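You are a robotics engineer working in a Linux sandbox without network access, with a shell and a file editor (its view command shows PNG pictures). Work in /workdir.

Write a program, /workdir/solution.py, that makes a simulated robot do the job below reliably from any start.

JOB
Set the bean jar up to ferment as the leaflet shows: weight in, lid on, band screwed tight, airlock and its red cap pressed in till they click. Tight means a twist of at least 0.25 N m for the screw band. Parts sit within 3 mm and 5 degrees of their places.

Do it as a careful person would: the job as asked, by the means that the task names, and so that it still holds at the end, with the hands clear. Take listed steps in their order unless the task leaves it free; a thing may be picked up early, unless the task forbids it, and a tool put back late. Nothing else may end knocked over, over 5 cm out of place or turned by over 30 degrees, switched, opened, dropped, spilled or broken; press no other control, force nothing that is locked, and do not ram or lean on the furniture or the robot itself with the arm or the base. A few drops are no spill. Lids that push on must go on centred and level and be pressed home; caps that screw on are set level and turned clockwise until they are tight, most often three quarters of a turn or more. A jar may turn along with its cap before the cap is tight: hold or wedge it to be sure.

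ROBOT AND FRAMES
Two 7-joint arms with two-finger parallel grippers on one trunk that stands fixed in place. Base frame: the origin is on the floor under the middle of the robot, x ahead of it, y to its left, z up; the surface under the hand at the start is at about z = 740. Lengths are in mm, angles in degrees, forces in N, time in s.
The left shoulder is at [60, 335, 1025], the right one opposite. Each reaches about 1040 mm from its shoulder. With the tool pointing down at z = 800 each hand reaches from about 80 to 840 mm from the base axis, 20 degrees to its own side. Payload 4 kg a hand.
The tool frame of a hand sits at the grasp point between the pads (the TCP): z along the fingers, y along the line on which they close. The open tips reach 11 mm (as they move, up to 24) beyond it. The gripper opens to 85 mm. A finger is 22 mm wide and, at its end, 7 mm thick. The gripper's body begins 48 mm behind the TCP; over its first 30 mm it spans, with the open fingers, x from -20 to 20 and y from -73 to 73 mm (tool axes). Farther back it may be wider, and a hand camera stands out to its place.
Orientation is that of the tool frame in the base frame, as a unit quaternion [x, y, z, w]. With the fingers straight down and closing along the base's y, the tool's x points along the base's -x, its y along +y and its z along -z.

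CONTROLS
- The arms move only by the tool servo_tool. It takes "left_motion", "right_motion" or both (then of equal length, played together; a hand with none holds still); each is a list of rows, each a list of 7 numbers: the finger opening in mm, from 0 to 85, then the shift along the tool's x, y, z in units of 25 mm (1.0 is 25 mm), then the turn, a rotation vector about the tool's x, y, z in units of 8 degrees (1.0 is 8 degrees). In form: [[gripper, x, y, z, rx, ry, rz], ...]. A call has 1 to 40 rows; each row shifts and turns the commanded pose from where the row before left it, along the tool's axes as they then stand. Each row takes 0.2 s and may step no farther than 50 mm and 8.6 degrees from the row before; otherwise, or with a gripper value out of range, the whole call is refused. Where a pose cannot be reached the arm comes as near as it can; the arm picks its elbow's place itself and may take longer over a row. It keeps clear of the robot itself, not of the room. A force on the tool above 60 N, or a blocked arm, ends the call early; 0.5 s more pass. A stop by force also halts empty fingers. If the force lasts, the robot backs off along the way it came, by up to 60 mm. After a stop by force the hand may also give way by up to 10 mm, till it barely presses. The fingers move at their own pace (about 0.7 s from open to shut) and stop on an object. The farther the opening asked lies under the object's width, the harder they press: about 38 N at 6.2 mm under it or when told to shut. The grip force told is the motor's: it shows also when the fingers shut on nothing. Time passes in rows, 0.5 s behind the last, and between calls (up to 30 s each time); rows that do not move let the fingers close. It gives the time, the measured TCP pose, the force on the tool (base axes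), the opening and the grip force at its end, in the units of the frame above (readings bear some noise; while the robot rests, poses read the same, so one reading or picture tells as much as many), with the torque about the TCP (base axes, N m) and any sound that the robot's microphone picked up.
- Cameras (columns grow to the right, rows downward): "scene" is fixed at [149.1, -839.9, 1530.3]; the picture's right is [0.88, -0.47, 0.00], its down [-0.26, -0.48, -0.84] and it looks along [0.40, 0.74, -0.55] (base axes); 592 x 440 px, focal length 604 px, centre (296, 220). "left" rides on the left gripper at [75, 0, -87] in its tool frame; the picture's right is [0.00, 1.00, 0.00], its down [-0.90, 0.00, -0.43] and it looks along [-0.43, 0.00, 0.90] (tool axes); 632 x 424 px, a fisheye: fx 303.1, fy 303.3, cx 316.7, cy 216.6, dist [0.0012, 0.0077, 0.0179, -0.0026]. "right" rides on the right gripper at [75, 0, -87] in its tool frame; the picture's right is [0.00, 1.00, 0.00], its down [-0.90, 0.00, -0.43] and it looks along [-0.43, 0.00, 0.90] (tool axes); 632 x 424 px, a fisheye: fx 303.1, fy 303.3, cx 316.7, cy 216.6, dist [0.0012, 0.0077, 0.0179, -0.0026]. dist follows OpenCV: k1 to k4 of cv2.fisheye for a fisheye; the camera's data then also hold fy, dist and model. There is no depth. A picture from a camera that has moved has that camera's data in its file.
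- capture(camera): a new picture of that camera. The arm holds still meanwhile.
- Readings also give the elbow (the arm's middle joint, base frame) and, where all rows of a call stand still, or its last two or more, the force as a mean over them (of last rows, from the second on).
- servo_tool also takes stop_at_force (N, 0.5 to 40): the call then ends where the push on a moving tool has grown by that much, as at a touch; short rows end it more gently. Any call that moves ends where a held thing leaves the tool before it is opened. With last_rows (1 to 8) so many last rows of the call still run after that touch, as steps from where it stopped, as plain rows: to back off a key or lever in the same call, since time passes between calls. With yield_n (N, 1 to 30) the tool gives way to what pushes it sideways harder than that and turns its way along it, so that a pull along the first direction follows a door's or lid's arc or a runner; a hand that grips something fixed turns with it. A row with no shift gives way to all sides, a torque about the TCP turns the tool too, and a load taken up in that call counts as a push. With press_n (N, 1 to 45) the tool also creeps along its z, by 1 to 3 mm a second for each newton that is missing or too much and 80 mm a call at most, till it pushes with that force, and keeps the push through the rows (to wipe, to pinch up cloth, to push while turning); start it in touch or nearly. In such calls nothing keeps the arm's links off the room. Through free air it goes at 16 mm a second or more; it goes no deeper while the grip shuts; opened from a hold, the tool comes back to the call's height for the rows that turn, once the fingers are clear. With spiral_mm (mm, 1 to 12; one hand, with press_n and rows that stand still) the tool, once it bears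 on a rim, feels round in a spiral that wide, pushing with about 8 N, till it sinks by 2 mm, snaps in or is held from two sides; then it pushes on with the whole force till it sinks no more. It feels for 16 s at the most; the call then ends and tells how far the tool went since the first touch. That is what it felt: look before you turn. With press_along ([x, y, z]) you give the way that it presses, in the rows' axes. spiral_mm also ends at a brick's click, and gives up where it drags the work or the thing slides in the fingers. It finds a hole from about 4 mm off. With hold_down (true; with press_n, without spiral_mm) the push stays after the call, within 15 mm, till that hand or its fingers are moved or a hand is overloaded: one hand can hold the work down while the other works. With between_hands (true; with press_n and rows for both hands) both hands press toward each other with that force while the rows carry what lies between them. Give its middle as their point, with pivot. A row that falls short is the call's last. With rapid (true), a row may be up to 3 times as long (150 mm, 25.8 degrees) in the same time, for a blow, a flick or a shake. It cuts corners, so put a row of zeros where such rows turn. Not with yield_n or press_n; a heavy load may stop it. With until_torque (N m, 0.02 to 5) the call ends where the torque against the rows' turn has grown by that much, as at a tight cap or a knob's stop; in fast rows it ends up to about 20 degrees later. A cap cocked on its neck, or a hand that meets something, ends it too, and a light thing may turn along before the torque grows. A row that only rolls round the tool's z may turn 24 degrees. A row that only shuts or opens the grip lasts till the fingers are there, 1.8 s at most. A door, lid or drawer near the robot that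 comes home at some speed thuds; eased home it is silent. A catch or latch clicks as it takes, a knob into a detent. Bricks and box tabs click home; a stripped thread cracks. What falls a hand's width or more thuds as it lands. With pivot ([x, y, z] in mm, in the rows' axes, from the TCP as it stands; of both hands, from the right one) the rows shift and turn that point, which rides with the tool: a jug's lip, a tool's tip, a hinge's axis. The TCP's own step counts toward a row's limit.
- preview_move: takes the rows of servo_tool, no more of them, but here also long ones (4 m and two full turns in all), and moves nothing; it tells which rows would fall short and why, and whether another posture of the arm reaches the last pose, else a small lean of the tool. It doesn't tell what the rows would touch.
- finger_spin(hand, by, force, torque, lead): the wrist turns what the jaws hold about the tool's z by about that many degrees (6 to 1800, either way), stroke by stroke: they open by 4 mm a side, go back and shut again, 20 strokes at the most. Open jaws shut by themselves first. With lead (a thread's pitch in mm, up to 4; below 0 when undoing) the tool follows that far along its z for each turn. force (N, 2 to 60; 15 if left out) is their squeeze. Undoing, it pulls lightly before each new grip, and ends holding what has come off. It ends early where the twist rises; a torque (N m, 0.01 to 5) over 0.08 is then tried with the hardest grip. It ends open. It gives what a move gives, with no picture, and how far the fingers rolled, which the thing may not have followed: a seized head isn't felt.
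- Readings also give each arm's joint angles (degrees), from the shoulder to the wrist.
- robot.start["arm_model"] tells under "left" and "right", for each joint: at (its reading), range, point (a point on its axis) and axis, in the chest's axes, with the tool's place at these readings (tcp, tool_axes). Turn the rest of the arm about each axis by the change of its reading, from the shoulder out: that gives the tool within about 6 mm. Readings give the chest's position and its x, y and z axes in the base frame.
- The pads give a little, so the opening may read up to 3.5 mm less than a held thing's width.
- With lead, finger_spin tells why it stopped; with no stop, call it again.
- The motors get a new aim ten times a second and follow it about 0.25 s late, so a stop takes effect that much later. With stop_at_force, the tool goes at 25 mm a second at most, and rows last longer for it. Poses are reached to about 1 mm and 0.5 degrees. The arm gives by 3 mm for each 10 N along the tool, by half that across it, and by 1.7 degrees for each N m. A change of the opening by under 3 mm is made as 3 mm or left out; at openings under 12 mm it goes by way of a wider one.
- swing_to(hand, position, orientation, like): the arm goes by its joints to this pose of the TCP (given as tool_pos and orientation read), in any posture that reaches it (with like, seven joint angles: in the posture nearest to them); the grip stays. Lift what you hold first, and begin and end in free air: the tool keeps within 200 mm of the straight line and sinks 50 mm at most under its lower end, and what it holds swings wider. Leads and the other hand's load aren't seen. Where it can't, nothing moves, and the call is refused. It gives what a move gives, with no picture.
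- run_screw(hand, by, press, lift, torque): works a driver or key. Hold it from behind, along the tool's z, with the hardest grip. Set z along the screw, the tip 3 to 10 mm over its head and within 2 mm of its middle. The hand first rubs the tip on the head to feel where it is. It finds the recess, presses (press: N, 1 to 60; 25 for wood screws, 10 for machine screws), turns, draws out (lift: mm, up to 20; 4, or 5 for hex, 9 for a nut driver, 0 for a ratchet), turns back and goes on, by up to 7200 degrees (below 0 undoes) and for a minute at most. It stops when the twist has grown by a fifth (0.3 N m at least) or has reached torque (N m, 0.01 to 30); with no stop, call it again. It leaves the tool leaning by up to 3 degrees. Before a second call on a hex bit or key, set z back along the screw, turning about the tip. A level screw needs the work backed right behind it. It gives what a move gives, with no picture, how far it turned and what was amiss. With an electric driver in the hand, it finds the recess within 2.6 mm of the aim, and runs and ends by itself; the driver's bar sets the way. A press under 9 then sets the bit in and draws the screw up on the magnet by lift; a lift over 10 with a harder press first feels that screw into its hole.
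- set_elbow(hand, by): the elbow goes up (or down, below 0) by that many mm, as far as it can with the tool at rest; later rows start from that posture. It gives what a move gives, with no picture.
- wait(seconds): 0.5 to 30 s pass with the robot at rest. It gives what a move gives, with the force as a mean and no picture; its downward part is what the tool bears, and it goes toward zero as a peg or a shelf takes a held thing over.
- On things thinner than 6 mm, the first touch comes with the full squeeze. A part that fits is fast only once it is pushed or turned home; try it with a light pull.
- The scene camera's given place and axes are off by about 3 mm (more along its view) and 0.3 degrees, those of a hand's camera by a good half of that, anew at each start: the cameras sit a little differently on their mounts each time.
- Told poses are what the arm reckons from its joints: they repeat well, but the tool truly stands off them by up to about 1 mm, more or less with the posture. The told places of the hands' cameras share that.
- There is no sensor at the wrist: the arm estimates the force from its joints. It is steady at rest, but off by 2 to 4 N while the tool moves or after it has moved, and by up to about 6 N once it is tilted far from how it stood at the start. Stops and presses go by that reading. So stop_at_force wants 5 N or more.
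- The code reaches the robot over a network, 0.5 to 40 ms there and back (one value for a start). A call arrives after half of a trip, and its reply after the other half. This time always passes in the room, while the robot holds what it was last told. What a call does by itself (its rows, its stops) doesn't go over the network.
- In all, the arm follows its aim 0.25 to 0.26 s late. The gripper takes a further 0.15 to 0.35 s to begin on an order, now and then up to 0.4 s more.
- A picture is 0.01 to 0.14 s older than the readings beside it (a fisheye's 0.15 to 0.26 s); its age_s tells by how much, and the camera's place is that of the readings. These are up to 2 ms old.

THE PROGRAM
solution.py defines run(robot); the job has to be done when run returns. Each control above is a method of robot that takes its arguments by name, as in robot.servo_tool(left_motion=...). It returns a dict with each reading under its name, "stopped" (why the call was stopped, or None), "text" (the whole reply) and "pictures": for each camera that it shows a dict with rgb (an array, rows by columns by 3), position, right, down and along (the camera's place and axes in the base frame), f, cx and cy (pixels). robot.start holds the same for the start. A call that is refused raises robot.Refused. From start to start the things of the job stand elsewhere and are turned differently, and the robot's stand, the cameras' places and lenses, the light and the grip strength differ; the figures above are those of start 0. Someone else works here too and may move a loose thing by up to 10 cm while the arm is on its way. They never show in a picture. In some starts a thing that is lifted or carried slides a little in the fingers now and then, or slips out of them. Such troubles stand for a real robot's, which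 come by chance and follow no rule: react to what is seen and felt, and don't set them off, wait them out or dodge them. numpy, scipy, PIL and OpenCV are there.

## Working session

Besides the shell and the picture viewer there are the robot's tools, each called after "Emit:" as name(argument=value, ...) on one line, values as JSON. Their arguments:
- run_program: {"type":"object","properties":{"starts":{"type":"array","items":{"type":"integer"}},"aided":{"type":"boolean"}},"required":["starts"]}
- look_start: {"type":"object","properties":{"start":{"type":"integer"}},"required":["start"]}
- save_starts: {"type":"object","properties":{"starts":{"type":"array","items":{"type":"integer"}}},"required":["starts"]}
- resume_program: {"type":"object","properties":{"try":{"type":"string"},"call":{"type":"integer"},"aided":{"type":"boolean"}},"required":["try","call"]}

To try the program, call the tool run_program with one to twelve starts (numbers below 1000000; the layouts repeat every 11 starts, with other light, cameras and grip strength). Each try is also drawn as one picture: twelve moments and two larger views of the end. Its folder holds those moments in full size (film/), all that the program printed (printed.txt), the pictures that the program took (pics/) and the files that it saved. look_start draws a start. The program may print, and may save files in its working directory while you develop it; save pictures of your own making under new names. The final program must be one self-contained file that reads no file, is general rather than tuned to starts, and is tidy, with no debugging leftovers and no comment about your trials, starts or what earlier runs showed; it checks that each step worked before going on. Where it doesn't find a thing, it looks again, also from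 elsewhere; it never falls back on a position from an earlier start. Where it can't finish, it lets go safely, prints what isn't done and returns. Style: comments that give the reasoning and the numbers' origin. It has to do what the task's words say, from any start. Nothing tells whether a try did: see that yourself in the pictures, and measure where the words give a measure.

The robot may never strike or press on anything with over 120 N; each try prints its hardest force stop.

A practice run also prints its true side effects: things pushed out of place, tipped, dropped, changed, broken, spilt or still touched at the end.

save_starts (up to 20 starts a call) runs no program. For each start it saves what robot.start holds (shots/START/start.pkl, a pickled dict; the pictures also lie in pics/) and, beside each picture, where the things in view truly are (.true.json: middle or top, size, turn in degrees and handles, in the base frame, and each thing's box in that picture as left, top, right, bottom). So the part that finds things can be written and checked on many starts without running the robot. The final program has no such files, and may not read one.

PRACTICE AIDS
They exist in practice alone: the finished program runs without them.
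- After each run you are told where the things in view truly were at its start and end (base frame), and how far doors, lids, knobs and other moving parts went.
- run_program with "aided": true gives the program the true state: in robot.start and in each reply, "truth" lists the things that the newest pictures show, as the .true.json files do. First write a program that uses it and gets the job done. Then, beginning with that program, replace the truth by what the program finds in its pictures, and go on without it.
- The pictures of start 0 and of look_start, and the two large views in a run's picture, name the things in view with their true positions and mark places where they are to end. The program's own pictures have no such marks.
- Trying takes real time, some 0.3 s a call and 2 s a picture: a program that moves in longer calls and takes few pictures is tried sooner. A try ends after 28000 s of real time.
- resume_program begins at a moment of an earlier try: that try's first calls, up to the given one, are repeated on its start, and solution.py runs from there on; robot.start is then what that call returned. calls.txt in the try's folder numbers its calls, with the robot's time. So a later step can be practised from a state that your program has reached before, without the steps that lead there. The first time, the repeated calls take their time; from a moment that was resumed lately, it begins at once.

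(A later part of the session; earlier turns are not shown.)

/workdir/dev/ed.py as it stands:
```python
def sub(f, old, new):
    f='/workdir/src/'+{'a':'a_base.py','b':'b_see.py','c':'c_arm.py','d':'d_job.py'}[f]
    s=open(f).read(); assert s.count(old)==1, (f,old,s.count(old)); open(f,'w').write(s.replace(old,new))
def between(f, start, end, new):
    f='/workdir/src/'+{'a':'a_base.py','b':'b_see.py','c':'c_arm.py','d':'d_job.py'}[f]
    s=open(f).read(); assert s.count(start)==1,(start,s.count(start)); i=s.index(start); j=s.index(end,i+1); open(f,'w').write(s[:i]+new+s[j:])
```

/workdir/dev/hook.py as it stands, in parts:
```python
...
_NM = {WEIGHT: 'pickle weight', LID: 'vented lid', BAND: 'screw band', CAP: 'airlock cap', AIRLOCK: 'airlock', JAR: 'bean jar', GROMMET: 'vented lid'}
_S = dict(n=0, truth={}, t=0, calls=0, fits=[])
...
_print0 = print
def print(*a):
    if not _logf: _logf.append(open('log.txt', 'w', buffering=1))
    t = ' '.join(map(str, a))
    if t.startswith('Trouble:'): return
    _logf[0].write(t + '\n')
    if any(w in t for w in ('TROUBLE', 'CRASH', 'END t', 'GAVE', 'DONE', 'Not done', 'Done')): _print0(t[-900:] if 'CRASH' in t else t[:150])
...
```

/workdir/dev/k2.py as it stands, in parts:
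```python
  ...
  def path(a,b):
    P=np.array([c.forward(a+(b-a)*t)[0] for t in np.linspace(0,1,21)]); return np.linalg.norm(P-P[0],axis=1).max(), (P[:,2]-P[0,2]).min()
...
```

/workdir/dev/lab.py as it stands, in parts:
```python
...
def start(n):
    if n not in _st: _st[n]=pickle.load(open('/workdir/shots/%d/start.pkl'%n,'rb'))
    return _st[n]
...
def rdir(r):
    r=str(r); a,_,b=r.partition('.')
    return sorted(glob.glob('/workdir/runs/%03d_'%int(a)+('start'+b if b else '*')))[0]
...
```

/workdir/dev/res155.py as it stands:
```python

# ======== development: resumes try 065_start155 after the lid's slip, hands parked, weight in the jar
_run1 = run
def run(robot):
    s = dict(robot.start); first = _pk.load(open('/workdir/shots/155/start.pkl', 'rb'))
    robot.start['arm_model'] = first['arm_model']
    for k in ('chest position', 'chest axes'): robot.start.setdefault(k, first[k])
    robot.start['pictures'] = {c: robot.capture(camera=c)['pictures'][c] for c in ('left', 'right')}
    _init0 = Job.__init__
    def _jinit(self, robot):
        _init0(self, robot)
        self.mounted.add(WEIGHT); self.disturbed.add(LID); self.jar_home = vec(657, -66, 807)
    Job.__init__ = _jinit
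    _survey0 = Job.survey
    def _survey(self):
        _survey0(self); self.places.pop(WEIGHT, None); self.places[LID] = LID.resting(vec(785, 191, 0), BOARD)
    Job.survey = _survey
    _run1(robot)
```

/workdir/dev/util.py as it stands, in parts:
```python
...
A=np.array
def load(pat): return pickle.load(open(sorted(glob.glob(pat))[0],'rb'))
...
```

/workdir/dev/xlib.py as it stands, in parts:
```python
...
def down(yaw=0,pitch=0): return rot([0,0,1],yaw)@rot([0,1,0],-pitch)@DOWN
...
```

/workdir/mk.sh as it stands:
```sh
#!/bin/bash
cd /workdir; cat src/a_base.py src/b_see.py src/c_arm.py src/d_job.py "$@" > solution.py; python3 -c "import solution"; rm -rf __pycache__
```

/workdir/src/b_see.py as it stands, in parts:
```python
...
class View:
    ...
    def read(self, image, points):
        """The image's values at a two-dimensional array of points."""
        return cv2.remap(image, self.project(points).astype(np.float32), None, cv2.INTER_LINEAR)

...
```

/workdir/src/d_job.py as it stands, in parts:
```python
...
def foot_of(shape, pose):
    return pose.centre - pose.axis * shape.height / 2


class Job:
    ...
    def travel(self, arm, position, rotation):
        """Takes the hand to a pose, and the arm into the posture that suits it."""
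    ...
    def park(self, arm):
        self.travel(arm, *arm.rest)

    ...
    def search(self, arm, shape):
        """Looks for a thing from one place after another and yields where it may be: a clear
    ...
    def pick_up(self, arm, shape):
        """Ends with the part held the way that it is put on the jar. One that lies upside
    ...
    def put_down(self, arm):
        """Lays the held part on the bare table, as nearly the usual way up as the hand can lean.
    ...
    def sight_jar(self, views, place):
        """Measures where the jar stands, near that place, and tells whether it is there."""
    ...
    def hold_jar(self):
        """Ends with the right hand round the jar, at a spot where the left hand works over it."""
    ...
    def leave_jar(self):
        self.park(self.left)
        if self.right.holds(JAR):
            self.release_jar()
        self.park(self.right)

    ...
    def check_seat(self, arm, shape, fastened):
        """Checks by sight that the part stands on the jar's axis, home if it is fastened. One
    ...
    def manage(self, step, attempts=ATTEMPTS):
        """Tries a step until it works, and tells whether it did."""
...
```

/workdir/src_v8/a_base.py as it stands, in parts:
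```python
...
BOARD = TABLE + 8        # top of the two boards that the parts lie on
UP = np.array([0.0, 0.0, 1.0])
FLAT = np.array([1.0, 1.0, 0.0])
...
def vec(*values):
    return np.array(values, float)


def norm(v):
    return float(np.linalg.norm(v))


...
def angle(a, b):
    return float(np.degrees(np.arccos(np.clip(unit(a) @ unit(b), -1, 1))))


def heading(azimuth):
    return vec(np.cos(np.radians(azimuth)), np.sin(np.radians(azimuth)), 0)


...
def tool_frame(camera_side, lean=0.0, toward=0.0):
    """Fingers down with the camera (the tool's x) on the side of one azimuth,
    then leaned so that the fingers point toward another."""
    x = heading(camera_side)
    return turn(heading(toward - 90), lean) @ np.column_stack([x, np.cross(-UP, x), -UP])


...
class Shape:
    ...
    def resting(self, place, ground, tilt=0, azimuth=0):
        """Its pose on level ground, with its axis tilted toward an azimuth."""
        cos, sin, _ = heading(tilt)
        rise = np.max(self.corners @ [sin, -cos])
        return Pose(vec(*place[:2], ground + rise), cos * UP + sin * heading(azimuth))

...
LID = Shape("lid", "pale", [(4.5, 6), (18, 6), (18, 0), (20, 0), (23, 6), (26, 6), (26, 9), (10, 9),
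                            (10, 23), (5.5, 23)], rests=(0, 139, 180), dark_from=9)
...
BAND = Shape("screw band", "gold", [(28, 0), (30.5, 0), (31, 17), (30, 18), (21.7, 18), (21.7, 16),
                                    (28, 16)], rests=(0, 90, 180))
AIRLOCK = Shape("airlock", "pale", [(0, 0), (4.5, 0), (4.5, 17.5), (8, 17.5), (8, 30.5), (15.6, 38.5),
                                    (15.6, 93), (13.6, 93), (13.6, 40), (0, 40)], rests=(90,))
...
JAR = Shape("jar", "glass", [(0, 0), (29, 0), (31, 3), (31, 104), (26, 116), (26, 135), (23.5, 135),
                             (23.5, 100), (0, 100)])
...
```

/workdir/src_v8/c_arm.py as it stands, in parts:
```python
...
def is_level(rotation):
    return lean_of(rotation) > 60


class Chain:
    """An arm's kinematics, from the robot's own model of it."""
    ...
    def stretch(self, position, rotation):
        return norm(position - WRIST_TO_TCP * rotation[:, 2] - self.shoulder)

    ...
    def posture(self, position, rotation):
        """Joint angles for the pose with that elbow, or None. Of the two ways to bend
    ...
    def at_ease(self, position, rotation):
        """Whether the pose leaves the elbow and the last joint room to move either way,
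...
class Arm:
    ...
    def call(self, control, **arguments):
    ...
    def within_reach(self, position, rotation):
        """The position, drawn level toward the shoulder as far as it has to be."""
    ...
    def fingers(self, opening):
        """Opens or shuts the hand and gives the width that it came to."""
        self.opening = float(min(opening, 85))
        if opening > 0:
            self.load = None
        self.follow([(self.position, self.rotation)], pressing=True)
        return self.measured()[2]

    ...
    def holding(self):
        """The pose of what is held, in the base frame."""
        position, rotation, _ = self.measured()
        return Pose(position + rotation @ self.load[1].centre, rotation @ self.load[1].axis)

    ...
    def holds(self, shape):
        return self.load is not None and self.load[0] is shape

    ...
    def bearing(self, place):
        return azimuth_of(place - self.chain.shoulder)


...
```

```bash
cd /workdir && cat > /tmp/e.py <<'E'
import sys; sys.path.insert(0,'/workdir/dev')
from ed import sub
sub('d','''LIKELY = 0.55            # a match in a plan above this is worth a closer look
''','''FAINT = 0.38             # a match in a plan above this is worth a fit, if it is where the part was expected
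LIKELY = 0.55            # above this it is worth a closer look wherever it is
''')
sub('d','''            if best.support < LIKELY:
                del self.places[shape]
            if best.support < LIKELY or norm((best.centre - expected) * FLAT) > 35:
                return None
''','''            if best.support < FAINT or norm((best.centre - expected) * FLAT) > 35:
                if best.support < LIKELY:
                    del self.places[shape]
                return None
''')
sub('d','''            # One loose fit may stray, as from''','''            if shape is BAND:
                # The grommet, seen from above, gives the jar's axis better than any look from the side.
                self.sight_jar(views, self.jar)
            # One loose fit may stray, as from''')
sub('d','''        if not self.right.holds(JAR):
            self.hold_jar()
''','''        if not self.right.holds(JAR):
            self.hold_jar()
            self.check_seat(arm, BAND, fastened=False)
''')
E
python3 /tmp/e.py && ./mk.sh dev/hook.py dev/res155.py && grep -n "def locate" -A48 src/d_job.py | sed -n 1,50p
```

```text
217:    def locate(self, arm, shape):
218-        """The exact pose of a loose part."""
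219-        last = self.places.get(shape)
220-        for lead in itertools.chain([last] if last else [], self.search(arm, shape)):
221-            self.places[shape] = lead
222-            with suppress(Unreachable):
223-                for variant in range(3):
224-                    found = self.look_closely(arm, shape, variant) if shape in self.places else None
225-                    if found and found.support > MATCH:
226-                        self.places[shape] = self.settled(shape, found)
227-                        self.missing.discard(shape)
228-                        return self.places[shape]
229-            if lead is not last and self.beside_jar(lead):
230-                self.places[shape] = lead
231-                raise Unreachable(f"the jar keeps the {arm.side} hand from a clear look at the {shape.name}")
232-            self.places.pop(shape, None)
233-        raise Unreachable(f"the {shape.name} is not made out anywhere")
234-
235-    def look_closely(self, arm, shape, variant):
236-        """Fits the part in two close views of where it was last seen. If it is not there,
237-        this only notes its new place, or forgets the old one, and gives None."""
238-        guesses = [self.places[shape]]
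239-        expected = guesses[0].centre
240-        views = self.close_views(arm, expected, variant)
241-        if expected[2] < BOARD + 60:
242-            # Anything may have been moved by 100 mm since it was last seen.
243-            plan = Plan(views, around(expected, 130), self.jar)
244-            peg = plan.find(PEG)
245-            if peg.support > 0.6 and arm is self.right:
246-                self.places[PEG] = peg
247-            for other, last in list(self.places.items()):
248-                found = self.matches(plan, other)[0]
249-                if found.support > FOUND and norm((found.centre - last.centre) * FLAT) < 130:
250-                    self.places[other] = found
251-            matches = self.matches(plan, shape)
252-            self.places[shape] = best = matches[0]
253-            if best.support < FAINT or norm((best.centre - expected) * FLAT) > 35:
254-                if best.support < LIKELY:
255-                    del self.places[shape]
256-                return None
257-            guesses = [guess for guess in matches[:1 if shape is AIRLOCK else None]
258-                       if norm((guess.centre - best.centre) * FLAT) < 25]
259-        return max((fit(shape, guess, views, shift=(5, 5, 4), tilt=(10, 10, 10)) for guess in guesses), key=merit_of)
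260-
261-    @staticmethod
262-    def settled(shape, pose):
263-        """A part that is nearly at rest on the table or a board is exactly so."""
264-        for tilt in shape.rests:
265-            for ground in (TABLE, BOARD):
```

Emit:
resume_program(try="065_start155", call=179)

```text
start 155: the program ran to its end; ended at 814 s after 372 calls; force stops 1, the hardest at 60 N; side effects: none; picture: runs/069_start155/film.png
truly, at the start (base frame, mm): bean jar middle [657.0, -66.0, 807.0], turned -110.0 degrees; pickle weight middle [725.0, 83.0, 761.0], turned -40.0 degrees; vented lid middle [785.0, 191.0, 759.0], turned 16.0 degrees; screw band middle [577.0, 122.0, 757.0], turned 121.0 degrees; airlock middle [648.0, -342.0, 764.0], turned 165.0 degrees; airlock cap middle [740.0, -255.0, 755.0], turned 86.0 degrees; pale green board middle [689.0, 114.0, 744.0], turned -93.0 degrees
truly, at the end (base frame, mm): bean jar middle [657.0, -67.0, 807.0], turned -110.0 degrees; pickle weight middle [659.0, -66.0, 855.0], turned -39.0 degrees; vented lid middle [657.0, -66.0, 880.0], turned 167.0 degrees; screw band middle [657.0, -67.0, 871.0], turned -84.0 degrees; airlock middle [658.0, -66.0, 920.0], turned -98.0 degrees; airlock cap middle [658.0, -66.0, 964.0], turned 76.0 degrees; pale green peg board middle [654.0, -258.0, 754.0], turned -102.0 degrees; pale green board middle [689.0, 114.0, 744.0], turned -93.0 degrees
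 360.4 #69 TROUBLE put_down<pick_up: the lid slipped out of the fingers
Done: the jar is set up to ferment.
END t 814 calls 370 pics 76
```

```bash
cd /workdir && grep -n -i -E "force on the tool|60 N|DESCENT|snap" runs/069_start155/log.txt | cut -c1-220; cat > dev/miss.py <<'E'

# ======== development: lets go of the jar before the band, and aims the airlock beside its hole at first
_tighten0 = Job.tighten
def _tighten(self):
    if not _S.get('let go'):
        _S['let go'] = True; self.leave_jar()
    _tighten0(self)
Job.tighten = _tighten
_aim0 = Job.aim
def _aim(self, shape, view):
    a = _aim0(self, shape, view)
    if shape is AIRLOCK:
        k = _S['miss'] = _S.get('miss', -1) + 1
        if k < 4:
            off = (7, 5, 3.5, 2.5)[k] * heading(97 * k + 7.0 * round(self.jar_home[0]))
            _print0('MISAIM', off); return a + off
    return a
Job.aim = _aim
_press0 = Job.press
def _press(self, arm, force, depth):
    z = foot_of(arm.load[0], arm.holding())[2] if arm.load else 0
    s = _press0(self, arm, force, depth)
    if arm.holds(AIRLOCK): _print0('PRESS %d from %.1f sank %.1f' % (force, z, s))
    return s
Job.press = _press
E
./mk.sh dev/hook.py dev/miss.py
```

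```text
84: 455.3   DESCENT lid foot [-0.1 -0.2 882.7] -> [0.4 -0.0 869.3]
99: 497.8   DESCENT screw band foot [-0.2 -0.5 899.6] -> [0.3 -0.8 869.3]
126: 631.9   DESCENT airlock foot [-0.2 -0.0 899.6] -> [0.2 -0.2 888.5]
159: 681.8 #269 r servo_tool press<click_in pos [482.5 -40.2 992.1] F [0.9 -0.4 1.5] w 19.2 J [14, 35, -37, 76, 21, 76, -51] | stopped in row 1 (right hand): the force on the tool passed  | snap 
182: 726.9   DESCENT red cap foot [0.5 -0.4 973.5] -> [-0.3 1.1 964.9]
188: 737.1   DESCENT red cap foot [-0.4 0.2 974.9] -> [0.0 0.7 957.5]
193: 740.6 #315 r servo_tool press<let_go pos [484.8 -39.8 981.8] F [-2.2 -0.7 21.3] w 38.0 J [14, 35, -36, 76, 21, 75, -51] |  | snap 
```

Emit:
run_program(starts=[1012,1013,1014,1017], aided=true)

```text
start 1012: the program ran to its end; ended at 655 s after 450 calls; force stops 0; side effects: none; picture: runs/070_start1012/film.png
truly, at the start (base frame, mm): bean jar middle [660.0, -24.0, 807.0], turned -70.0 degrees; pickle weight middle [619.0, 216.0, 761.0], turned -174.0 degrees; vented lid middle [674.0, 282.0, 759.0], turned 83.0 degrees; screw band middle [584.0, 119.0, 755.0], turned -170.0 degrees; airlock middle [653.0, -143.0, 764.0], turned -107.0 degrees; airlock cap middle [732.0, -229.0, 755.0], turned -171.0 degrees; pale green peg board middle [685.0, -196.0, 754.0], turned -95.0 degrees
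truly, at the end (base frame, mm): bean jar middle [660.0, -23.0, 807.0], turned -69.0 degrees; pickle weight middle [660.0, -23.0, 855.0], turned 175.0 degrees; vented lid middle [660.0, -23.0, 880.0], turned 63.0 degrees; screw band middle [660.0, -23.0, 871.0], turned -34.0 degrees; airlock middle [660.0, -22.0, 920.0], turned -120.0 degrees; airlock cap middle [660.0, -22.0, 964.0], turned 146.0 degrees; pale green peg board middle [685.0, -196.0, 754.0], turned -95.0 degrees; pale green board middle [698.0, 182.0, 744.0], turned -99.0 degrees
MISAIM [3.5 -6.1 0.0]
PRESS 15 from 891.6 sank 0.1
MISAIM [4.0 3.0 0.0]
PRESS 15 from 892.0 sank 0.3
MISAIM [-2.4 2.5 0.0]
PRESS 15 from 891.7 sank 0.1
MISAIM [-1.6 -1.9 0.0]
PRESS 15 from 891.7 sank 0.1
PRESS 22 from 885.0 sank 6.6
Done: the jar is set up to ferment.
END t 655 calls 450 pics 85

start 1013: the program ran to its end; ended at 649 s after 448 calls; force stops 0; side effects: none; picture: runs/070_start1013/film.png
truly, at the start (base frame, mm): bean jar middle [657.0, -66.0, 807.0], turned -110.0 degrees; pickle weight middle [725.0, 83.0, 761.0], turned -40.0 degrees; vented lid middle [785.0, 191.0, 759.0], turned 16.0 degrees; screw band middle [577.0, 122.0, 757.0], turned 121.0 degrees; airlock middle [648.0, -342.0, 764.0], turned 165.0 degrees; airlock cap middle [740.0, -255.0, 755.0], turned 86.0 degrees; pale green peg board middle [654.0, -258.0, 754.0], turned -102.0 degrees; pale green board middle [689.0, 114.0, 744.0], turned -93.0 degrees
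truly, at the end (base frame, mm): bean jar middle [657.0, -64.0, 807.0], turned -116.0 degrees; pickle weight middle [656.0, -64.0, 855.0], turned -37.0 degrees; vented lid middle [657.0, -64.0, 880.0], turned 11.0 degrees; screw band middle [657.0, -64.0, 871.0], turned -72.0 degrees; airlock middle [657.0, -64.0, 921.0], turned 139.0 degrees; airlock cap middle [658.0, -64.0, 964.0], turned 76.0 degrees; pale green peg board middle [654.0, -258.0, 754.0], turned -102.0 degrees; pale green board middle [689.0, 114.0, 744.0], turned -93.0 degrees
  95.8 #73 TROUBLE grasp<pick_up: the weight slipped out of the fingers
 399.8 #251 TROUBLE travel<travel: the airlock slipped out of the fingers
MISAIM [0.2 -7.0 0.0]
PRESS 15 from 892.1 sank 0.1
MISAIM [4.9 0.8 0.0]
PRESS 15 from 892.0 sank 0.2
MISAIM [-1.0 3.4 0.0]
PRESS 15 from 892.2 sank 0.2
MISAIM [-2.3 -1.0 0.0]
PRESS 15 from 890.6 sank 6.9
PRESS 22 from 883.4 sank 9.2
Done: the jar is set up to ferment.
END t 649 calls 448 pics 91

start 1014: the program ran to its end; ended at 628 s after 423 calls; force stops 0; side effects: none; picture: runs/070_start1014/film.png
truly, at the start (base frame, mm): bean jar middle [729.0, -91.0, 807.0], turned -74.0 degrees; pickle weight middle [770.0, 90.0, 761.0], turned -16.0 degrees; vented lid middle [627.0, 19.0, 756.0], turned -161.0 degrees; screw band middle [669.0, 142.0, 757.0], turned 18.0 degrees; airlock middle [743.0, -195.0, 764.0], turned -109.0 degrees; airlock cap middle [708.0, -350.0, 755.0], turned 172.0 degrees; pale green board middle [746.0, 110.0, 744.0], turned -90.0 degrees; pale green peg board middle [730.0, -272.0, 754.0], turned -94.0 degrees
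truly, at the end (base frame, mm): bean jar middle [730.0, -91.0, 807.0], turned -74.0 degrees; pickle weight middle [730.0, -91.0, 855.0], turned -7.0 degrees; vented lid middle [730.0, -90.0, 880.0], turned 103.0 degrees; screw band middle [730.0, -91.0, 872.0], turned -159.0 degrees; airlock middle [730.0, -90.0, 920.0], turned -118.0 degrees; airlock cap middle [730.0, -90.0, 964.0], turned 172.0 degrees; pale green peg board middle [730.0, -272.0, 754.0], turned -94.0 degrees; pale green board middle [746.0, 110.0, 744.0], turned -90.0 degrees
MISAIM [3.2 6.2 0.0]
PRESS 15 from 891.7 sank 0.1
MISAIM [-4.7 1.7 0.0]
PRESS 15 from 892.2 sank 0.1
MISAIM [-0.8 -3.4 0.0]
PRESS 15 from 891.9 sank 0.1
MISAIM [2.5 -0.3 0.0]
PRESS 22 from 885.4 sank 10.9
Done: the jar is set up to ferment.
END t 628 calls 423 pics 87

start 1017: the program ran to its end; ended at 694 s after 481 calls; force stops 1, the hardest at 60 N; side effects: none; picture: runs/070_start1017/film.png
truly, at the start (base frame, mm): bean jar middle [710.0, -114.0, 807.0], turned -80.0 degrees; pickle weight middle [864.0, 28.0, 759.0], turned -165.0 degrees; vented lid middle [710.0, 179.0, 759.0], turned 178.0 degrees; screw band middle [682.0, 24.0, 757.0], turned -164.0 degrees; airlock middle [711.0, -376.0, 764.0], turned 42.0 degrees; airlock cap middle [781.0, -325.0, 755.0], turned 180.0 degrees
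truly, at the end (base frame, mm): bean jar middle [709.0, -116.0, 807.0], turned -83.0 degrees; pickle weight middle [710.0, -115.0, 855.0], turned -99.0 degrees; vented lid middle [709.0, -116.0, 880.0], turned -149.0 degrees; screw band middle [709.0, -116.0, 871.0], turned 19.0 degrees; airlock middle [709.0, -116.0, 920.0], turned -111.0 degrees; airlock cap middle [709.0, -116.0, 964.0], turned 178.0 degrees; pale green peg board middle [742.0, -282.0, 754.0], turned -89.0 degrees; pale green board middle [746.0, 110.0, 744.0], turned -90.0 degrees
MISAIM [2.4 -6.6 0.0]
PRESS 15 from 892.2 sank 0.2
MISAIM [4.5 2.3 0.0]
PRESS 15 from 892.0 sank 0.2
MISAIM [-2.0 2.9 0.0]
PRESS 15 from 891.8 sank 0.3
MISAIM [-1.9 -1.6 0.0]
PRESS 15 from 891.8 sank 0.2
PRESS 22 from 885.8 sank 7.4
Done: the jar is set up to ferment.
END t 694 calls 481 pics 90
```

```bash
cd /workdir; cat dev/tumble.py; cat dev/roll.py
```

```text
# ======== development: drops parts on purpose and picks them up again (not part of the final program)
CHEAT = False
_fit1 = _fit0
def _fit0(shape, guess, views, shift, tilt, axes=np.eye(3)):
    f = _fit1(shape, guess, views, shift, tilt, axes)
    t = [getattr(v, 'truth', {}).get(_NM.get(shape)) for v in views]; t = t[0] or t[-1]
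    if CHEAT and t and abs(angle(f.axis, UP) - t['tilt']) < 12 and norm(f.centre - t['centre']) < 4: f = f._replace(merit=f.merit + 1000)
    return f
def _run0(robot):
    job = Job(robot); rng = np.random.default_rng(int(abs(robot.start['pictures']['left']['rgb'].astype(np.int64).sum())) % 100000)
    job.manage(job.survey)
    for shape in (WEIGHT, LID, BAND, CAP):
        arm = job.right if shape is CAP else job.left
        job.park(arm.other)
        for k in range(4):
            if not job.manage(lambda: job.pick_up(arm, shape), 3):
                print('GAVE UP', shape.name); job.manage(job.recover, 2); job.manage(job.free_hands, 2); break
            t = _S['truth'].get(_NM[shape]); print('DONE held', shape.name, 'tilt', t and t['tilt'], 't %.0f' % _S['t'])
            if k == 3:
                job.put_down(arm); break
            pos = vec(rng.uniform(480, 680), rng.uniform(150, 330) * arm.outward, rng.uniform(830, 890)); b = arm.bearing(pos)
            for _ in range(20):
                d = b + rng.choice([-1, 1]) * rng.uniform(60, 110); R = tool_frame(d, rng.uniform(30, 70), d)
                if arm.chain.at_ease(pos, R) and not is_level(R): break
            job.manage(lambda: job.travel(arm, pos, R), 1)
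            if arm.load:
                place = arm.holding().centre
                arm.fingers(85); arm.call('wait', seconds=2); job.places[shape] = shape.resting(place, BOARD)


# ======== development: drops the airlock over and over to measure how far it rolls (not part of the final program)
_FL = dict(high=list(WRIST_FLIP),
           low=[(vec(580, -330, 860), tool_frame(0, 20, 0)), (vec(640, -330, 870), tool_frame(15, 50, 15)), (vec(560, -300, 875), LEVEL)])
_R = dict(drop=None)
_grasp0 = Job.plan_grasp
def _pg(self, arm, shape, pose):
    if _R['drop'] and shape is AIRLOCK:
        kind, phase, at = _R['drop']; _R['drop'] = None
        _logf[0].write('ROLL %s %d from %s to %s dist %.0f\n' % (kind, phase, at, pose.centre, norm((pose.centre - at) * FLAT)))
    return _grasp0(self, arm, shape, pose)
Job.plan_grasp = _pg
def _run0(robot):
    job = Job(robot); arm = job.right
    rng = np.random.default_rng(int(robot.start['pictures']['left']['rgb'].astype(np.int64).sum()) % 100000)
    for step in (job.survey, job.hold_jar, job.leave_jar): job.manage(step)
    def take():
        try: job.pick_up(arm, AIRLOCK)
        except Unreachable:
            job.make_room(arm, AIRLOCK); raise
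    for k in range(19):
        if not job.manage(take, 4):
            print('DONE LOST', k, _R['drop']); break
        if k == 18: break
        kind, phase = ('low', 'high')[k % 2], (k // 2) % 3
        poses = [(p + vec(*rng.uniform(-8, 8, 2), 0), r) for p, r in _FL[kind]]
        def drop():
            job.travel(arm, *poses[0])
            for pose in poses[1:phase + 1]: arm.swing(*pose)
            at = arm.holding().centre
            robot.servo_tool(right_motion=[[55, 0, 0, 0, 0, 0, 0]] * 3)
            _R['drop'] = kind, phase, at
            arm.lost, arm.load = (AIRLOCK, at), None
            arm.fingers(85)
        try: drop()
        except Trouble: pass
        try:
            if not arm.level and lean_of(arm.rotation) > 35: arm.swing(*poses[0])
            job.recover()
        except Trouble: pass
_print1 = print
def print(*a):
    t = ' '.join(map(str, a))
    if 'TROUBLE' in t: _logf[0].write(t + '\n')
    else: _print1(t)
```

```bash
cd /workdir && cat > dev/tumble2.py <<'E'

# ======== development: drops the white parts on purpose and picks them up again
def _run0(robot):
    job = Job(robot); rng = np.random.default_rng(int(abs(robot.start['pictures']['left']['rgb'].astype(np.int64).sum())) % 100000)
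    job.manage(job.survey); res = []
    tilts = []
    _locate0 = Job.locate
    def _locate(self, arm, shape):
        p = _locate0(self, arm, shape); tilts.append('%.0f' % angle(p.axis, UP)); return p
    Job.locate = _locate
    for shape, n in ((LID, 6), (AIRLOCK, 3)):
        arm = job.right if shape is AIRLOCK else job.left
        job.park(arm.other)
        for k in range(n + 1):
            t0 = _S['t']; tilts.clear()
            if not job.manage(lambda: job.pick_up(arm, shape), 3):
                res.append('GAVE UP %s %s' % (shape.name, _S['truth'].get(_NM[shape], {}).get('centre'))); job.manage(job.recover, 2); job.manage(job.free_hands, 2); break
            if k: res.append('%s[%s]%.0fs' % (shape.name[0], ','.join(tilts), _S['t'] - t0))
            if k == n:
                job.put_down(arm); break
            for _ in range(200):
                pos = vec(rng.uniform(450, 800), rng.uniform(200, 400) * arm.outward, rng.uniform(830, 880)); b = arm.bearing(pos)
                if shape is AIRLOCK: pos = vec(rng.uniform(450, 520), -rng.uniform(150, 300), 830)
                d = b + rng.choice([-1, 1]) * rng.uniform(60, 110); R = tool_frame(d, rng.uniform(45, 59) * (shape is LID), d)
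                if arm.chain.at_ease(pos, R) and not is_level(R): break
            job.manage(lambda: job.travel(arm, pos, R), 1)
            if arm.load:
                place = arm.holding().centre
                arm.fingers(85); arm.call('wait', seconds=2); job.places[shape] = shape.resting(place, BOARD)
    _print0('DONE', ' '.join(res))
E
./mk.sh dev/hook.py dev/tumble2.py
```

```text
(no output)
```

Emit:
run_program(starts=[1024,1025,1026,1027,1028,1029], aided=true)

```text
start 1024: the program ran to its end; ended at 514 s after 332 calls; force stops 0; side effects: none; picture: runs/071_start1024/film.png
truly, at the start (base frame, mm): bean jar middle [657.0, -66.0, 807.0], turned -110.0 degrees; pickle weight middle [725.0, 83.0, 761.0], turned -40.0 degrees; vented lid middle [785.0, 191.0, 759.0], turned 16.0 degrees; screw band middle [577.0, 122.0, 757.0], turned 121.0 degrees; airlock middle [648.0, -342.0, 764.0], turned 165.0 degrees; airlock cap middle [740.0, -255.0, 755.0], turned 86.0 degrees; pale green board middle [689.0, 114.0, 744.0], turned -93.0 degrees
truly, at the end (base frame, mm): 
 100.0 #60 TROUBLE travel<put_down: the lid slipped out of the fingers
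 342.1 #216 TROUBLE grasp<pick_up: the fingers met something on their way to the lid
 362.8 #230 TROUBLE grasp<pick_up: the fingers met something on their way to the lid
 382.1 #244 TROUBLE grasp<pick_up: the fingers met something on their way to the lid
DONE l[180,0]74s l[0]31s l[139,139,0]122s GAVE UP lid [486.0, 281.0, 806.0] a[90]26s a[90]24s a[90]24s
END t 514 calls 332 pics 80

start 1025: the program ran to its end; ended at 326 s after 211 calls; force stops 0; side effects: none; picture: runs/071_start1025/film.png
truly, at the start (base frame, mm): bean jar middle [729.0, -91.0, 807.0], turned -74.0 degrees; pickle weight middle [770.0, 90.0, 761.0], turned -16.0 degrees; vented lid middle [627.0, 19.0, 756.0], turned -161.0 degrees; screw band middle [669.0, 142.0, 757.0], turned 18.0 degrees; airlock middle [743.0, -195.0, 764.0], turned -109.0 degrees; airlock cap middle [708.0, -350.0, 755.0], turned 172.0 degrees; pale green peg board middle [730.0, -272.0, 754.0], turned -94.0 degrees
truly, at the end (base frame, mm): 
 152.8 #95 TROUBLE grasp<pick_up: the fingers met something on their way to the lid
 172.2 #109 TROUBLE grasp<pick_up: the fingers met something on their way to the lid
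 191.7 #123 TROUBLE grasp<pick_up: the fingers met something on their way to the lid
DONE l[0]32s l[0]31s GAVE UP lid [585.0, 401.0, 806.0] a[90]26s a[90]23s a[90]22s
END t 326 calls 211 pics 50

start 1026: the program ran to its end; ended at 412 s after 269 calls; force stops 0; side effects: none; picture: runs/071_start1026/film.png
truly, at the start (base frame, mm): bean jar middle [675.0, -85.0, 807.0], turned -100.0 degrees; pickle weight middle [702.0, 56.0, 761.0], turned -118.0 degrees; vented lid middle [761.0, 174.0, 759.0], turned -16.0 degrees; screw band middle [581.0, 15.0, 755.0], turned -164.0 degrees; airlock middle [677.0, -331.0, 764.0], turned 150.0 degrees; airlock cap middle [600.0, -197.0, 755.0], turned 26.0 degrees; pale green peg board middle [647.0, -282.0, 754.0], turned -97.0 degrees; pale green board middle [697.0, 91.0, 744.0], turned -92.0 degrees
truly, at the end (base frame, mm): bean jar middle [675.0, -85.0, 807.0], turned -100.0 degrees; pickle weight middle [702.0, 56.0, 761.0], turned -118.0 degrees; vented lid middle [498.0, 259.0, 751.0], turned 79.0 degrees; screw band middle [581.0, 14.0, 755.0], turned -164.0 degrees; airlock middle [452.0, -285.0, 756.0], turned 98.0 degrees; airlock cap middle [600.0, -197.0, 755.0], turned 26.0 degrees; pale green peg board middle [647.0, -282.0, 754.0], turned -97.0 degrees; pale green board middle [697.0, 91.0, 744.0], turned -92.0 degrees
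DONE l[0]25s l[0]24s l[0]24s l[0]31s l[0]31s l[0]35s a[90]25s a[90]24s a[90]30s
END t 412 calls 269 pics 66

start 1027: the program ran to its end; ended at 576 s after 360 calls; force stops 0; side effects: none; picture: runs/071_start1027/film.png
truly, at the start (base frame, mm): bean jar middle [661.0, -13.0, 807.0], turned -105.0 degrees; pickle weight middle [766.0, 251.0, 761.0], turned 171.0 degrees; vented lid middle [582.0, 176.0, 759.0], turned 99.0 degrees; screw band middle [727.0, 125.0, 757.0], turned 172.0 degrees; airlock middle [711.0, -279.0, 764.0], turned 137.0 degrees; airlock cap middle [794.0, -138.0, 752.0], turned -126.0 degrees; pale green board middle [680.0, 164.0, 744.0], turned -79.0 degrees; pale green peg board middle [676.0, -230.0, 754.0], turned -96.0 degrees
truly, at the end (base frame, mm): bean jar middle [661.0, -13.0, 807.0], turned -105.0 degrees; vented lid middle [515.0, 394.0, 751.0], turned 119.0 degrees; airlock middle [500.0, -259.0, 756.0], turned -80.0 degrees; airlock cap middle [794.0, -138.0, 752.0], turned -126.0 degrees; pale green peg board middle [676.0, -230.0, 754.0], turned -96.0 degrees; pale green board middle [680.0, 164.0, 744.0], turned -79.0 degrees
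 425.5 #261 TROUBLE grasp<pick_up: the fingers met something on their way to the lid
 426.5 #262 TROUBLE back_off<recover: the left arm did not get where it was sent
 442.6 #272 TROUBLE travel<grasp: the left arm did not get where it was sent
DONE l[180,139,0]99s l[180,139,0]108s l[180,139,0]110s GAVE UP lid [515.0, 394.0, 751.0] a[90]24s a[90]25s a[90]25s
END t 576 calls 360 pics 83

start 1028: the program ran to its end; ended at 513 s after 331 calls; force stops 0; side effects: none; picture: runs/071_start1028/film.png
truly, at the start (base frame, mm): bean jar middle [710.0, -114.0, 807.0], turned -80.0 degrees; pickle weight middle [864.0, 28.0, 759.0], turned -165.0 degrees; vented lid middle [710.0, 179.0, 759.0], turned 178.0 degrees; screw band middle [682.0, 24.0, 757.0], turned -164.0 degrees; airlock middle [711.0, -376.0, 764.0], turned 42.0 degrees; airlock cap middle [781.0, -325.0, 755.0], turned 180.0 degrees; pale green board middle [746.0, 110.0, 744.0], turned -90.0 degrees; pale green peg board middle [742.0, -282.0, 754.0], turned -89.0 degrees
truly, at the end (base frame, mm): bean jar middle [710.0, -114.0, 807.0], turned -80.0 degrees; pickle weight middle [864.0, 28.0, 759.0], turned -165.0 degrees; vented lid middle [500.0, 186.0, 751.0], turned -26.0 degrees; screw band middle [682.0, 24.0, 757.0], turned -164.0 degrees; airlock middle [500.0, -252.0, 756.0], turned 100.0 degrees; pale green peg board middle [742.0, -282.0, 754.0], turned -89.0 degrees; pale green board middle [746.0, 110.0, 744.0], turned -90.0 degrees
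 116.8 #70 TROUBLE grasp<pick_up: the fingers met something on their way to the lid
 135.6 #84 TROUBLE grasp<pick_up: the fingers met something on their way to the lid
 352.6 #223 TROUBLE travel<grasp: the left arm did not get where it was sent
 368.1 #233 TROUBLE travel<grasp: the left arm did not get where it was sent
 384.1 #243 TROUBLE travel<grasp: the left arm did not get where it was sent
DONE l[139,180,180,180,139,0]182s l[0]32s l[0]32s GAVE UP lid [500.0, 186.0, 751.0] a[90]23s a[90]22s a[90]24s
END t 513 calls 331 pics 77

start 1029: the program ran to its end; ended at 695 s after 429 calls; force stops 0; side effects: none; picture: runs/071_start1029/film.png
truly, at the start (base frame, mm): bean jar middle [660.0, -59.0, 807.0], turned -81.0 degrees; pickle weight middle [616.0, 89.0, 761.0], turned -116.0 degrees; vented lid middle [758.0, 255.0, 759.0], turned 121.0 degrees; screw band middle [604.0, 188.0, 757.0], turned -15.0 degrees; airlock middle [647.0, -342.0, 764.0], turned 5.0 degrees; airlock cap middle [607.0, -228.0, 755.0], turned 136.0 degrees; pale green peg board middle [696.0, -240.0, 754.0], turned -90.0 degrees
truly, at the end (base frame, mm): bean jar middle [660.0, -59.0, 807.0], turned -81.0 degrees; pickle weight middle [616.0, 89.0, 761.0], turned -116.0 degrees; vented lid middle [461.0, 280.0, 751.0], turned -55.0 degrees; screw band middle [603.0, 187.0, 757.0], turned -14.0 degrees; airlock middle [441.0, -280.0, 756.0], turned -81.0 degrees; airlock cap middle [607.0, -228.0, 755.0], turned 136.0 degrees; pale green peg board middle [696.0, -240.0, 754.0], turned -90.0 degrees; pale green board middle [689.0, 172.0, 744.0], turned -93.0 degrees
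 441.0 #269 TROUBLE grasp<pick_up: the lid is no longer where it was
DONE l[180,139,0]110s l[36]34s l[180,139,0]96s l[0]38s l[180,139,139,0]139s l[0]32s a[90]26s a[90]25s a[90]23s
END t 695 calls 429 pics 102
```

```bash
cd /workdir && awk '$1>118 && $1<156' runs/071_start1025/log.txt | grep -v "fit.*look_closely" | cut -c1-210 | head -14; echo; awk '$1>405 && $1<445' runs/071_start1027/log.txt | grep -v "fit.*look_closely"| cut -c1-230; echo; awk '$1>318 && $1<356' runs/071_start1028/log.txt | grep -v "fit.*look_closely"| cut -c1-230; cat dev/sv.py
```

```text
 121.3   fit40 lid     grasp<pick_up v[19] s 0.96 m 82 c [584.5 400.2 751.8] d [-0.0 -0.6 0.3] tilt 0.6 err [-0.5 0.2 0.8]
 125.0   fit41 lid     lies_straight<pick_up v[20] s 0.91 m 43 c [584.8 401.0 806.3] d [0.1 0.1 0.1] tilt 0.8 err [-0.2 0.0 0.3]
 125.0   fit42 lid     lies_straight<pick_up v[20] s 0.93 m 46 c [585.2 401.1 806.9] d [0.5 0.2 0.7] tilt 0.6 err [0.2 0.1 0.9]
 125.0   fit43 lid     lies_straight<pick_up v[20] s 0.93 m 47 c [585.4 401.1 807.1] d [0.7 0.2 1.0] tilt 0.4 err [0.4 0.1 1.1]
 130.2 #81 l set_elbow mind_elbow<travel pos [527.2 355.7 852.0] F [-2.0 -0.7 -0.4] w 20.0 J [38, 50, 27, 93, 26, 60, -126] |  |  
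 140.9   grasp lid pos [540.5 395.0 765.3] cam az 30 lean 48 askew 132 width 52 (0.2 s)
 151.9   fit58 lid     grasp<pick_up v[23] s 0.48 m -25 c [530.2 389.4 752.5] d [-0.9 -0.2 1.0] tilt 179.2 
 152.8 #95 TROUBLE grasp<pick_up: the fingers met something on their way to the lid

 412.7   find peg     look_closely<locate s 0.63 c [600.7 281.6 758.0] 
 412.7   grasp lid pos [526.4 395.0 765.3] cam az 0 lean 48 askew 132 width 52 (0.2 s)
 424.2   fit191 lid     grasp<pick_up v[60] s 0.75 m 29 c [515.6 394.8 752.4] d [0.1 -0.2 0.9] tilt 179.1 err [0.6 0.8 1.4] tt 180
 425.5 #261 TROUBLE grasp<pick_up: the fingers met something on their way to the lid
 426.5 #262 TROUBLE back_off<recover: the left arm did not get where it was sent
 433.8   grasp lid pos [526.0 394.8 765.3] cam az -0 lean 48 askew 132 width 52 (0.2 s)
 442.6 #272 TROUBLE travel<grasp: the left arm did not get where it was sent

 323.3 #207 l set_elbow mind_elbow<travel pos [514.1 271.6 868.5] F [0.6 0.7 -0.7] w 19.2 J [-30, 51, -22, 86, -24, 71, 130] |  |  
 325.0 #208 l servo_tool fingers<run pos [514.0 271.5 868.4] F [0.7 0.7 -0.5] w 85.0 J [-30, 51, -22, 86, -24, 71, 130] |  | thud 
 341.7   grasp lid pos [508.8 181.8 765.3] cam az -30 lean 48 askew 132 width 52 (0.2 s)
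 352.6 #223 TROUBLE travel<grasp: the left arm did not get where it was sent
# show views: sv.py run n n n ... (crop centre)
from lab import *
import os
r=sys.argv[1]; ims=[]
for n in sys.argv[2:]:
    v=rview(r,int(n)); im=np.ascontiguousarray(v.picture['rgb'][:,90:540,::-1]); cv2.putText(im,'v%s %s'%(n,v.who),(4,14),0,.45,(0,255,0),1); ims.append(im)
    print(n,{k[-6:]:(t['centre'],t['tilt']) for k,t in v.truth.items() if 'board' not in k})
if os.path.exists('/workdir/view/a.png'): os.remove('/workdir/view/a.png')
mont(ims,'/workdir/view/a.png',4 if len(ims)!=6 else 3,1)
```

```bash
cd /workdir && cat > dev/t39.py <<'E'
from lab import *
import re
s=start(1025); ch=Chain(s['arm_model']['left'],A(s['chest position'],float),A(s['chest axes'],float)); print(ch.range.T)
for r in ('1024','1025','1027','1028','1029'):
    L=open(rdir('71.'+r)+'/log.txt').read().split('\n')
    for i,l in enumerate(L):
        m=re.search(r'grasp lid pos \[(\S+) +(\S+) +(\S+)\] cam az (\S+) lean (4\d) askew (\d+)',l)
        if not m: continue
        pos=vec(*map(float,m.groups()[:3])); az=float(m.group(4)); lean=float(m.group(5))
        nxt=[x for x in L[i+1:i+6] if 'TROUBLE' in x or 'lies_straight' in x]
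        res=nxt[0].split(': ')[-1][:28] if nxt and 'TROUBLE' in nxt[0] else 'ok'
        if m.group(6)!='132': continue
        R=tool_frame(az,lean,az+180)
        print(r,pos,az,ch.posture(pos,R),ch.posture(pos-55*R[:,2],R),'%.0f %.0f'%(ch.stretch(pos,R),ch.stretch(pos-55*R[:,2],R)),res)
E
cd dev; python3 t39.py
```

```text
[[-175. -126. -175.    2. -175. -117. -175.]
 [ 175.  126.  175.  145.  175.  117.  175.]]
1024 [655.3 372.7 765.3] -40.0 None None 781 814 ok
1024 [505.6 362.6 765.3] 0.0 [ -7.4   75.91 -13.75  45.52  12.38 107.79  -3.58] None 678 717 the fingers met something on
1024 [505.7 362.6 765.3] 0.0 [ -7.39  75.93 -13.75  45.48  12.38 107.81  -3.58] None 678 717 the fingers met something on
1024 [505.6 362.5 765.3] 0.0 [ -7.39  75.91 -13.75  45.52  12.38 107.79  -3.59] None 678 717 the fingers met something on
1025 [540.5 395.  765.3] 30.0 [-18.08  80.76 -12.94  33.09  -1.73 112.51 -19.5 ] None 704 741 the fingers met something on
1025 [540.4 395.1 765.3] 30.0 [-18.09  80.74 -12.95  33.13  -1.72 112.49 -19.49] None 704 741 the fingers met something on
1025 [540.2 395.1 765.3] 30.0 [-18.11  80.7  -12.95  33.24  -1.71 112.43 -19.48] None 703 741 the fingers met something on
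1027 [607.2 302.9 765.3] -50.0 None None 728 760 ok
1027 [612.5 293.1 765.3] -60.0 [ 16.59  81.93 -12.66  30.06  41.29 108.25  35.83] None 712 742 ok
1027 [496.9 334.2 765.3] -0.0 [ -5.42  74.46 -13.99  49.34  10.54 105.38  -6.24] None 669 708 ok
1027 [526.4 395.  765.3] 0.0 [ -8.8   79.98 -13.13  35.05  14.64 113.89   0.56] None 701 740 the fingers met something on
1027 [526.  394.8 765.3] -0.0 [ -8.81  79.9  -13.14  35.26  14.63 113.76   0.5 ] None 700 739 the left arm did not get whe
1028 [502.6 278.4 765.3] -10.0 [  3.12  75.75 -13.75  45.94  11.93 107.52  -4.13] None 678 717 the fingers met something on
1028 [502.9 277.8 765.3] -10.0 [  3.19  75.81 -13.74  45.79  11.89 107.6   -4.16] None 678 717 the fingers met something on
1028 [503.3 278.1 765.3] -10.0 [  3.17  75.87 -13.73  45.64  11.92 107.69  -4.11] None 679 718 ok
1028 [508.8 181.8 765.3] -30.0 [ 18.69  79.98 -12.9   35.01  16.53 113.83   3.18] None 703 742 the left arm did not get whe
1028 [509.2 182.  765.3] -30.0 [ 18.68  80.04 -12.88  34.86  16.55 113.92   3.24] None 704 742 the left arm did not get whe
1028 [508.9 181.7 765.3] -30.0 [ 18.7   80.01 -12.89  34.95  16.52 113.87   3.19] None 703 742 the left arm did not get whe
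1029 [585.8 316.6 765.3] -50.0 [ 12.3   80.11 -13.06  34.7   36.87 108.65  28.44] None 703 736 ok
1029 [474.2 212.4 765.3] -50.0 [ 21.33  70.28 -14.43  60.43  26.84  98.35   9.82] [ 23.99  71.87 -14.05  47.88  26.25 108.42  13.12] 639 675 ok
1029 [628.7 376.8 765.3] -50.0 None None 731 761 ok
```

```bash
cd /workdir && cat > /tmp/e.py <<'E'
import sys; sys.path.insert(0,'/workdir/dev')
from ed import sub
sub('c','''        """Whether the pose leaves the elbow and the last joint room to move either way,
        with the wrist still bent as it is with the fingers down."""''','''        """Whether the pose leaves the elbow and the last two joints room to move either way,
        with the wrist still bent as it is with the fingers down."""''')
sub('c','''        return joints is not None and joints[5] > 15 and abs(joints[6]) < self.range[6, 1] - 13
''','''        return joints is not None and joints[5] > 15 and all(np.abs(joints[5:]) < self.range[5:, 1] - 13)
''')
sub('d','''                if not arm.chain.at_ease(position, rotation):
                    break
''','''                approach = arm.within_reach(position - 55 * rotation[:, 2], rotation)
                if not (arm.chain.at_ease(position, rotation) and arm.chain.at_ease(approach, rotation)):
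                    break
''')
E
python3 /tmp/e.py && ./mk.sh dev/hook.py dev/tumble2.py
```

```text
(no output)
```

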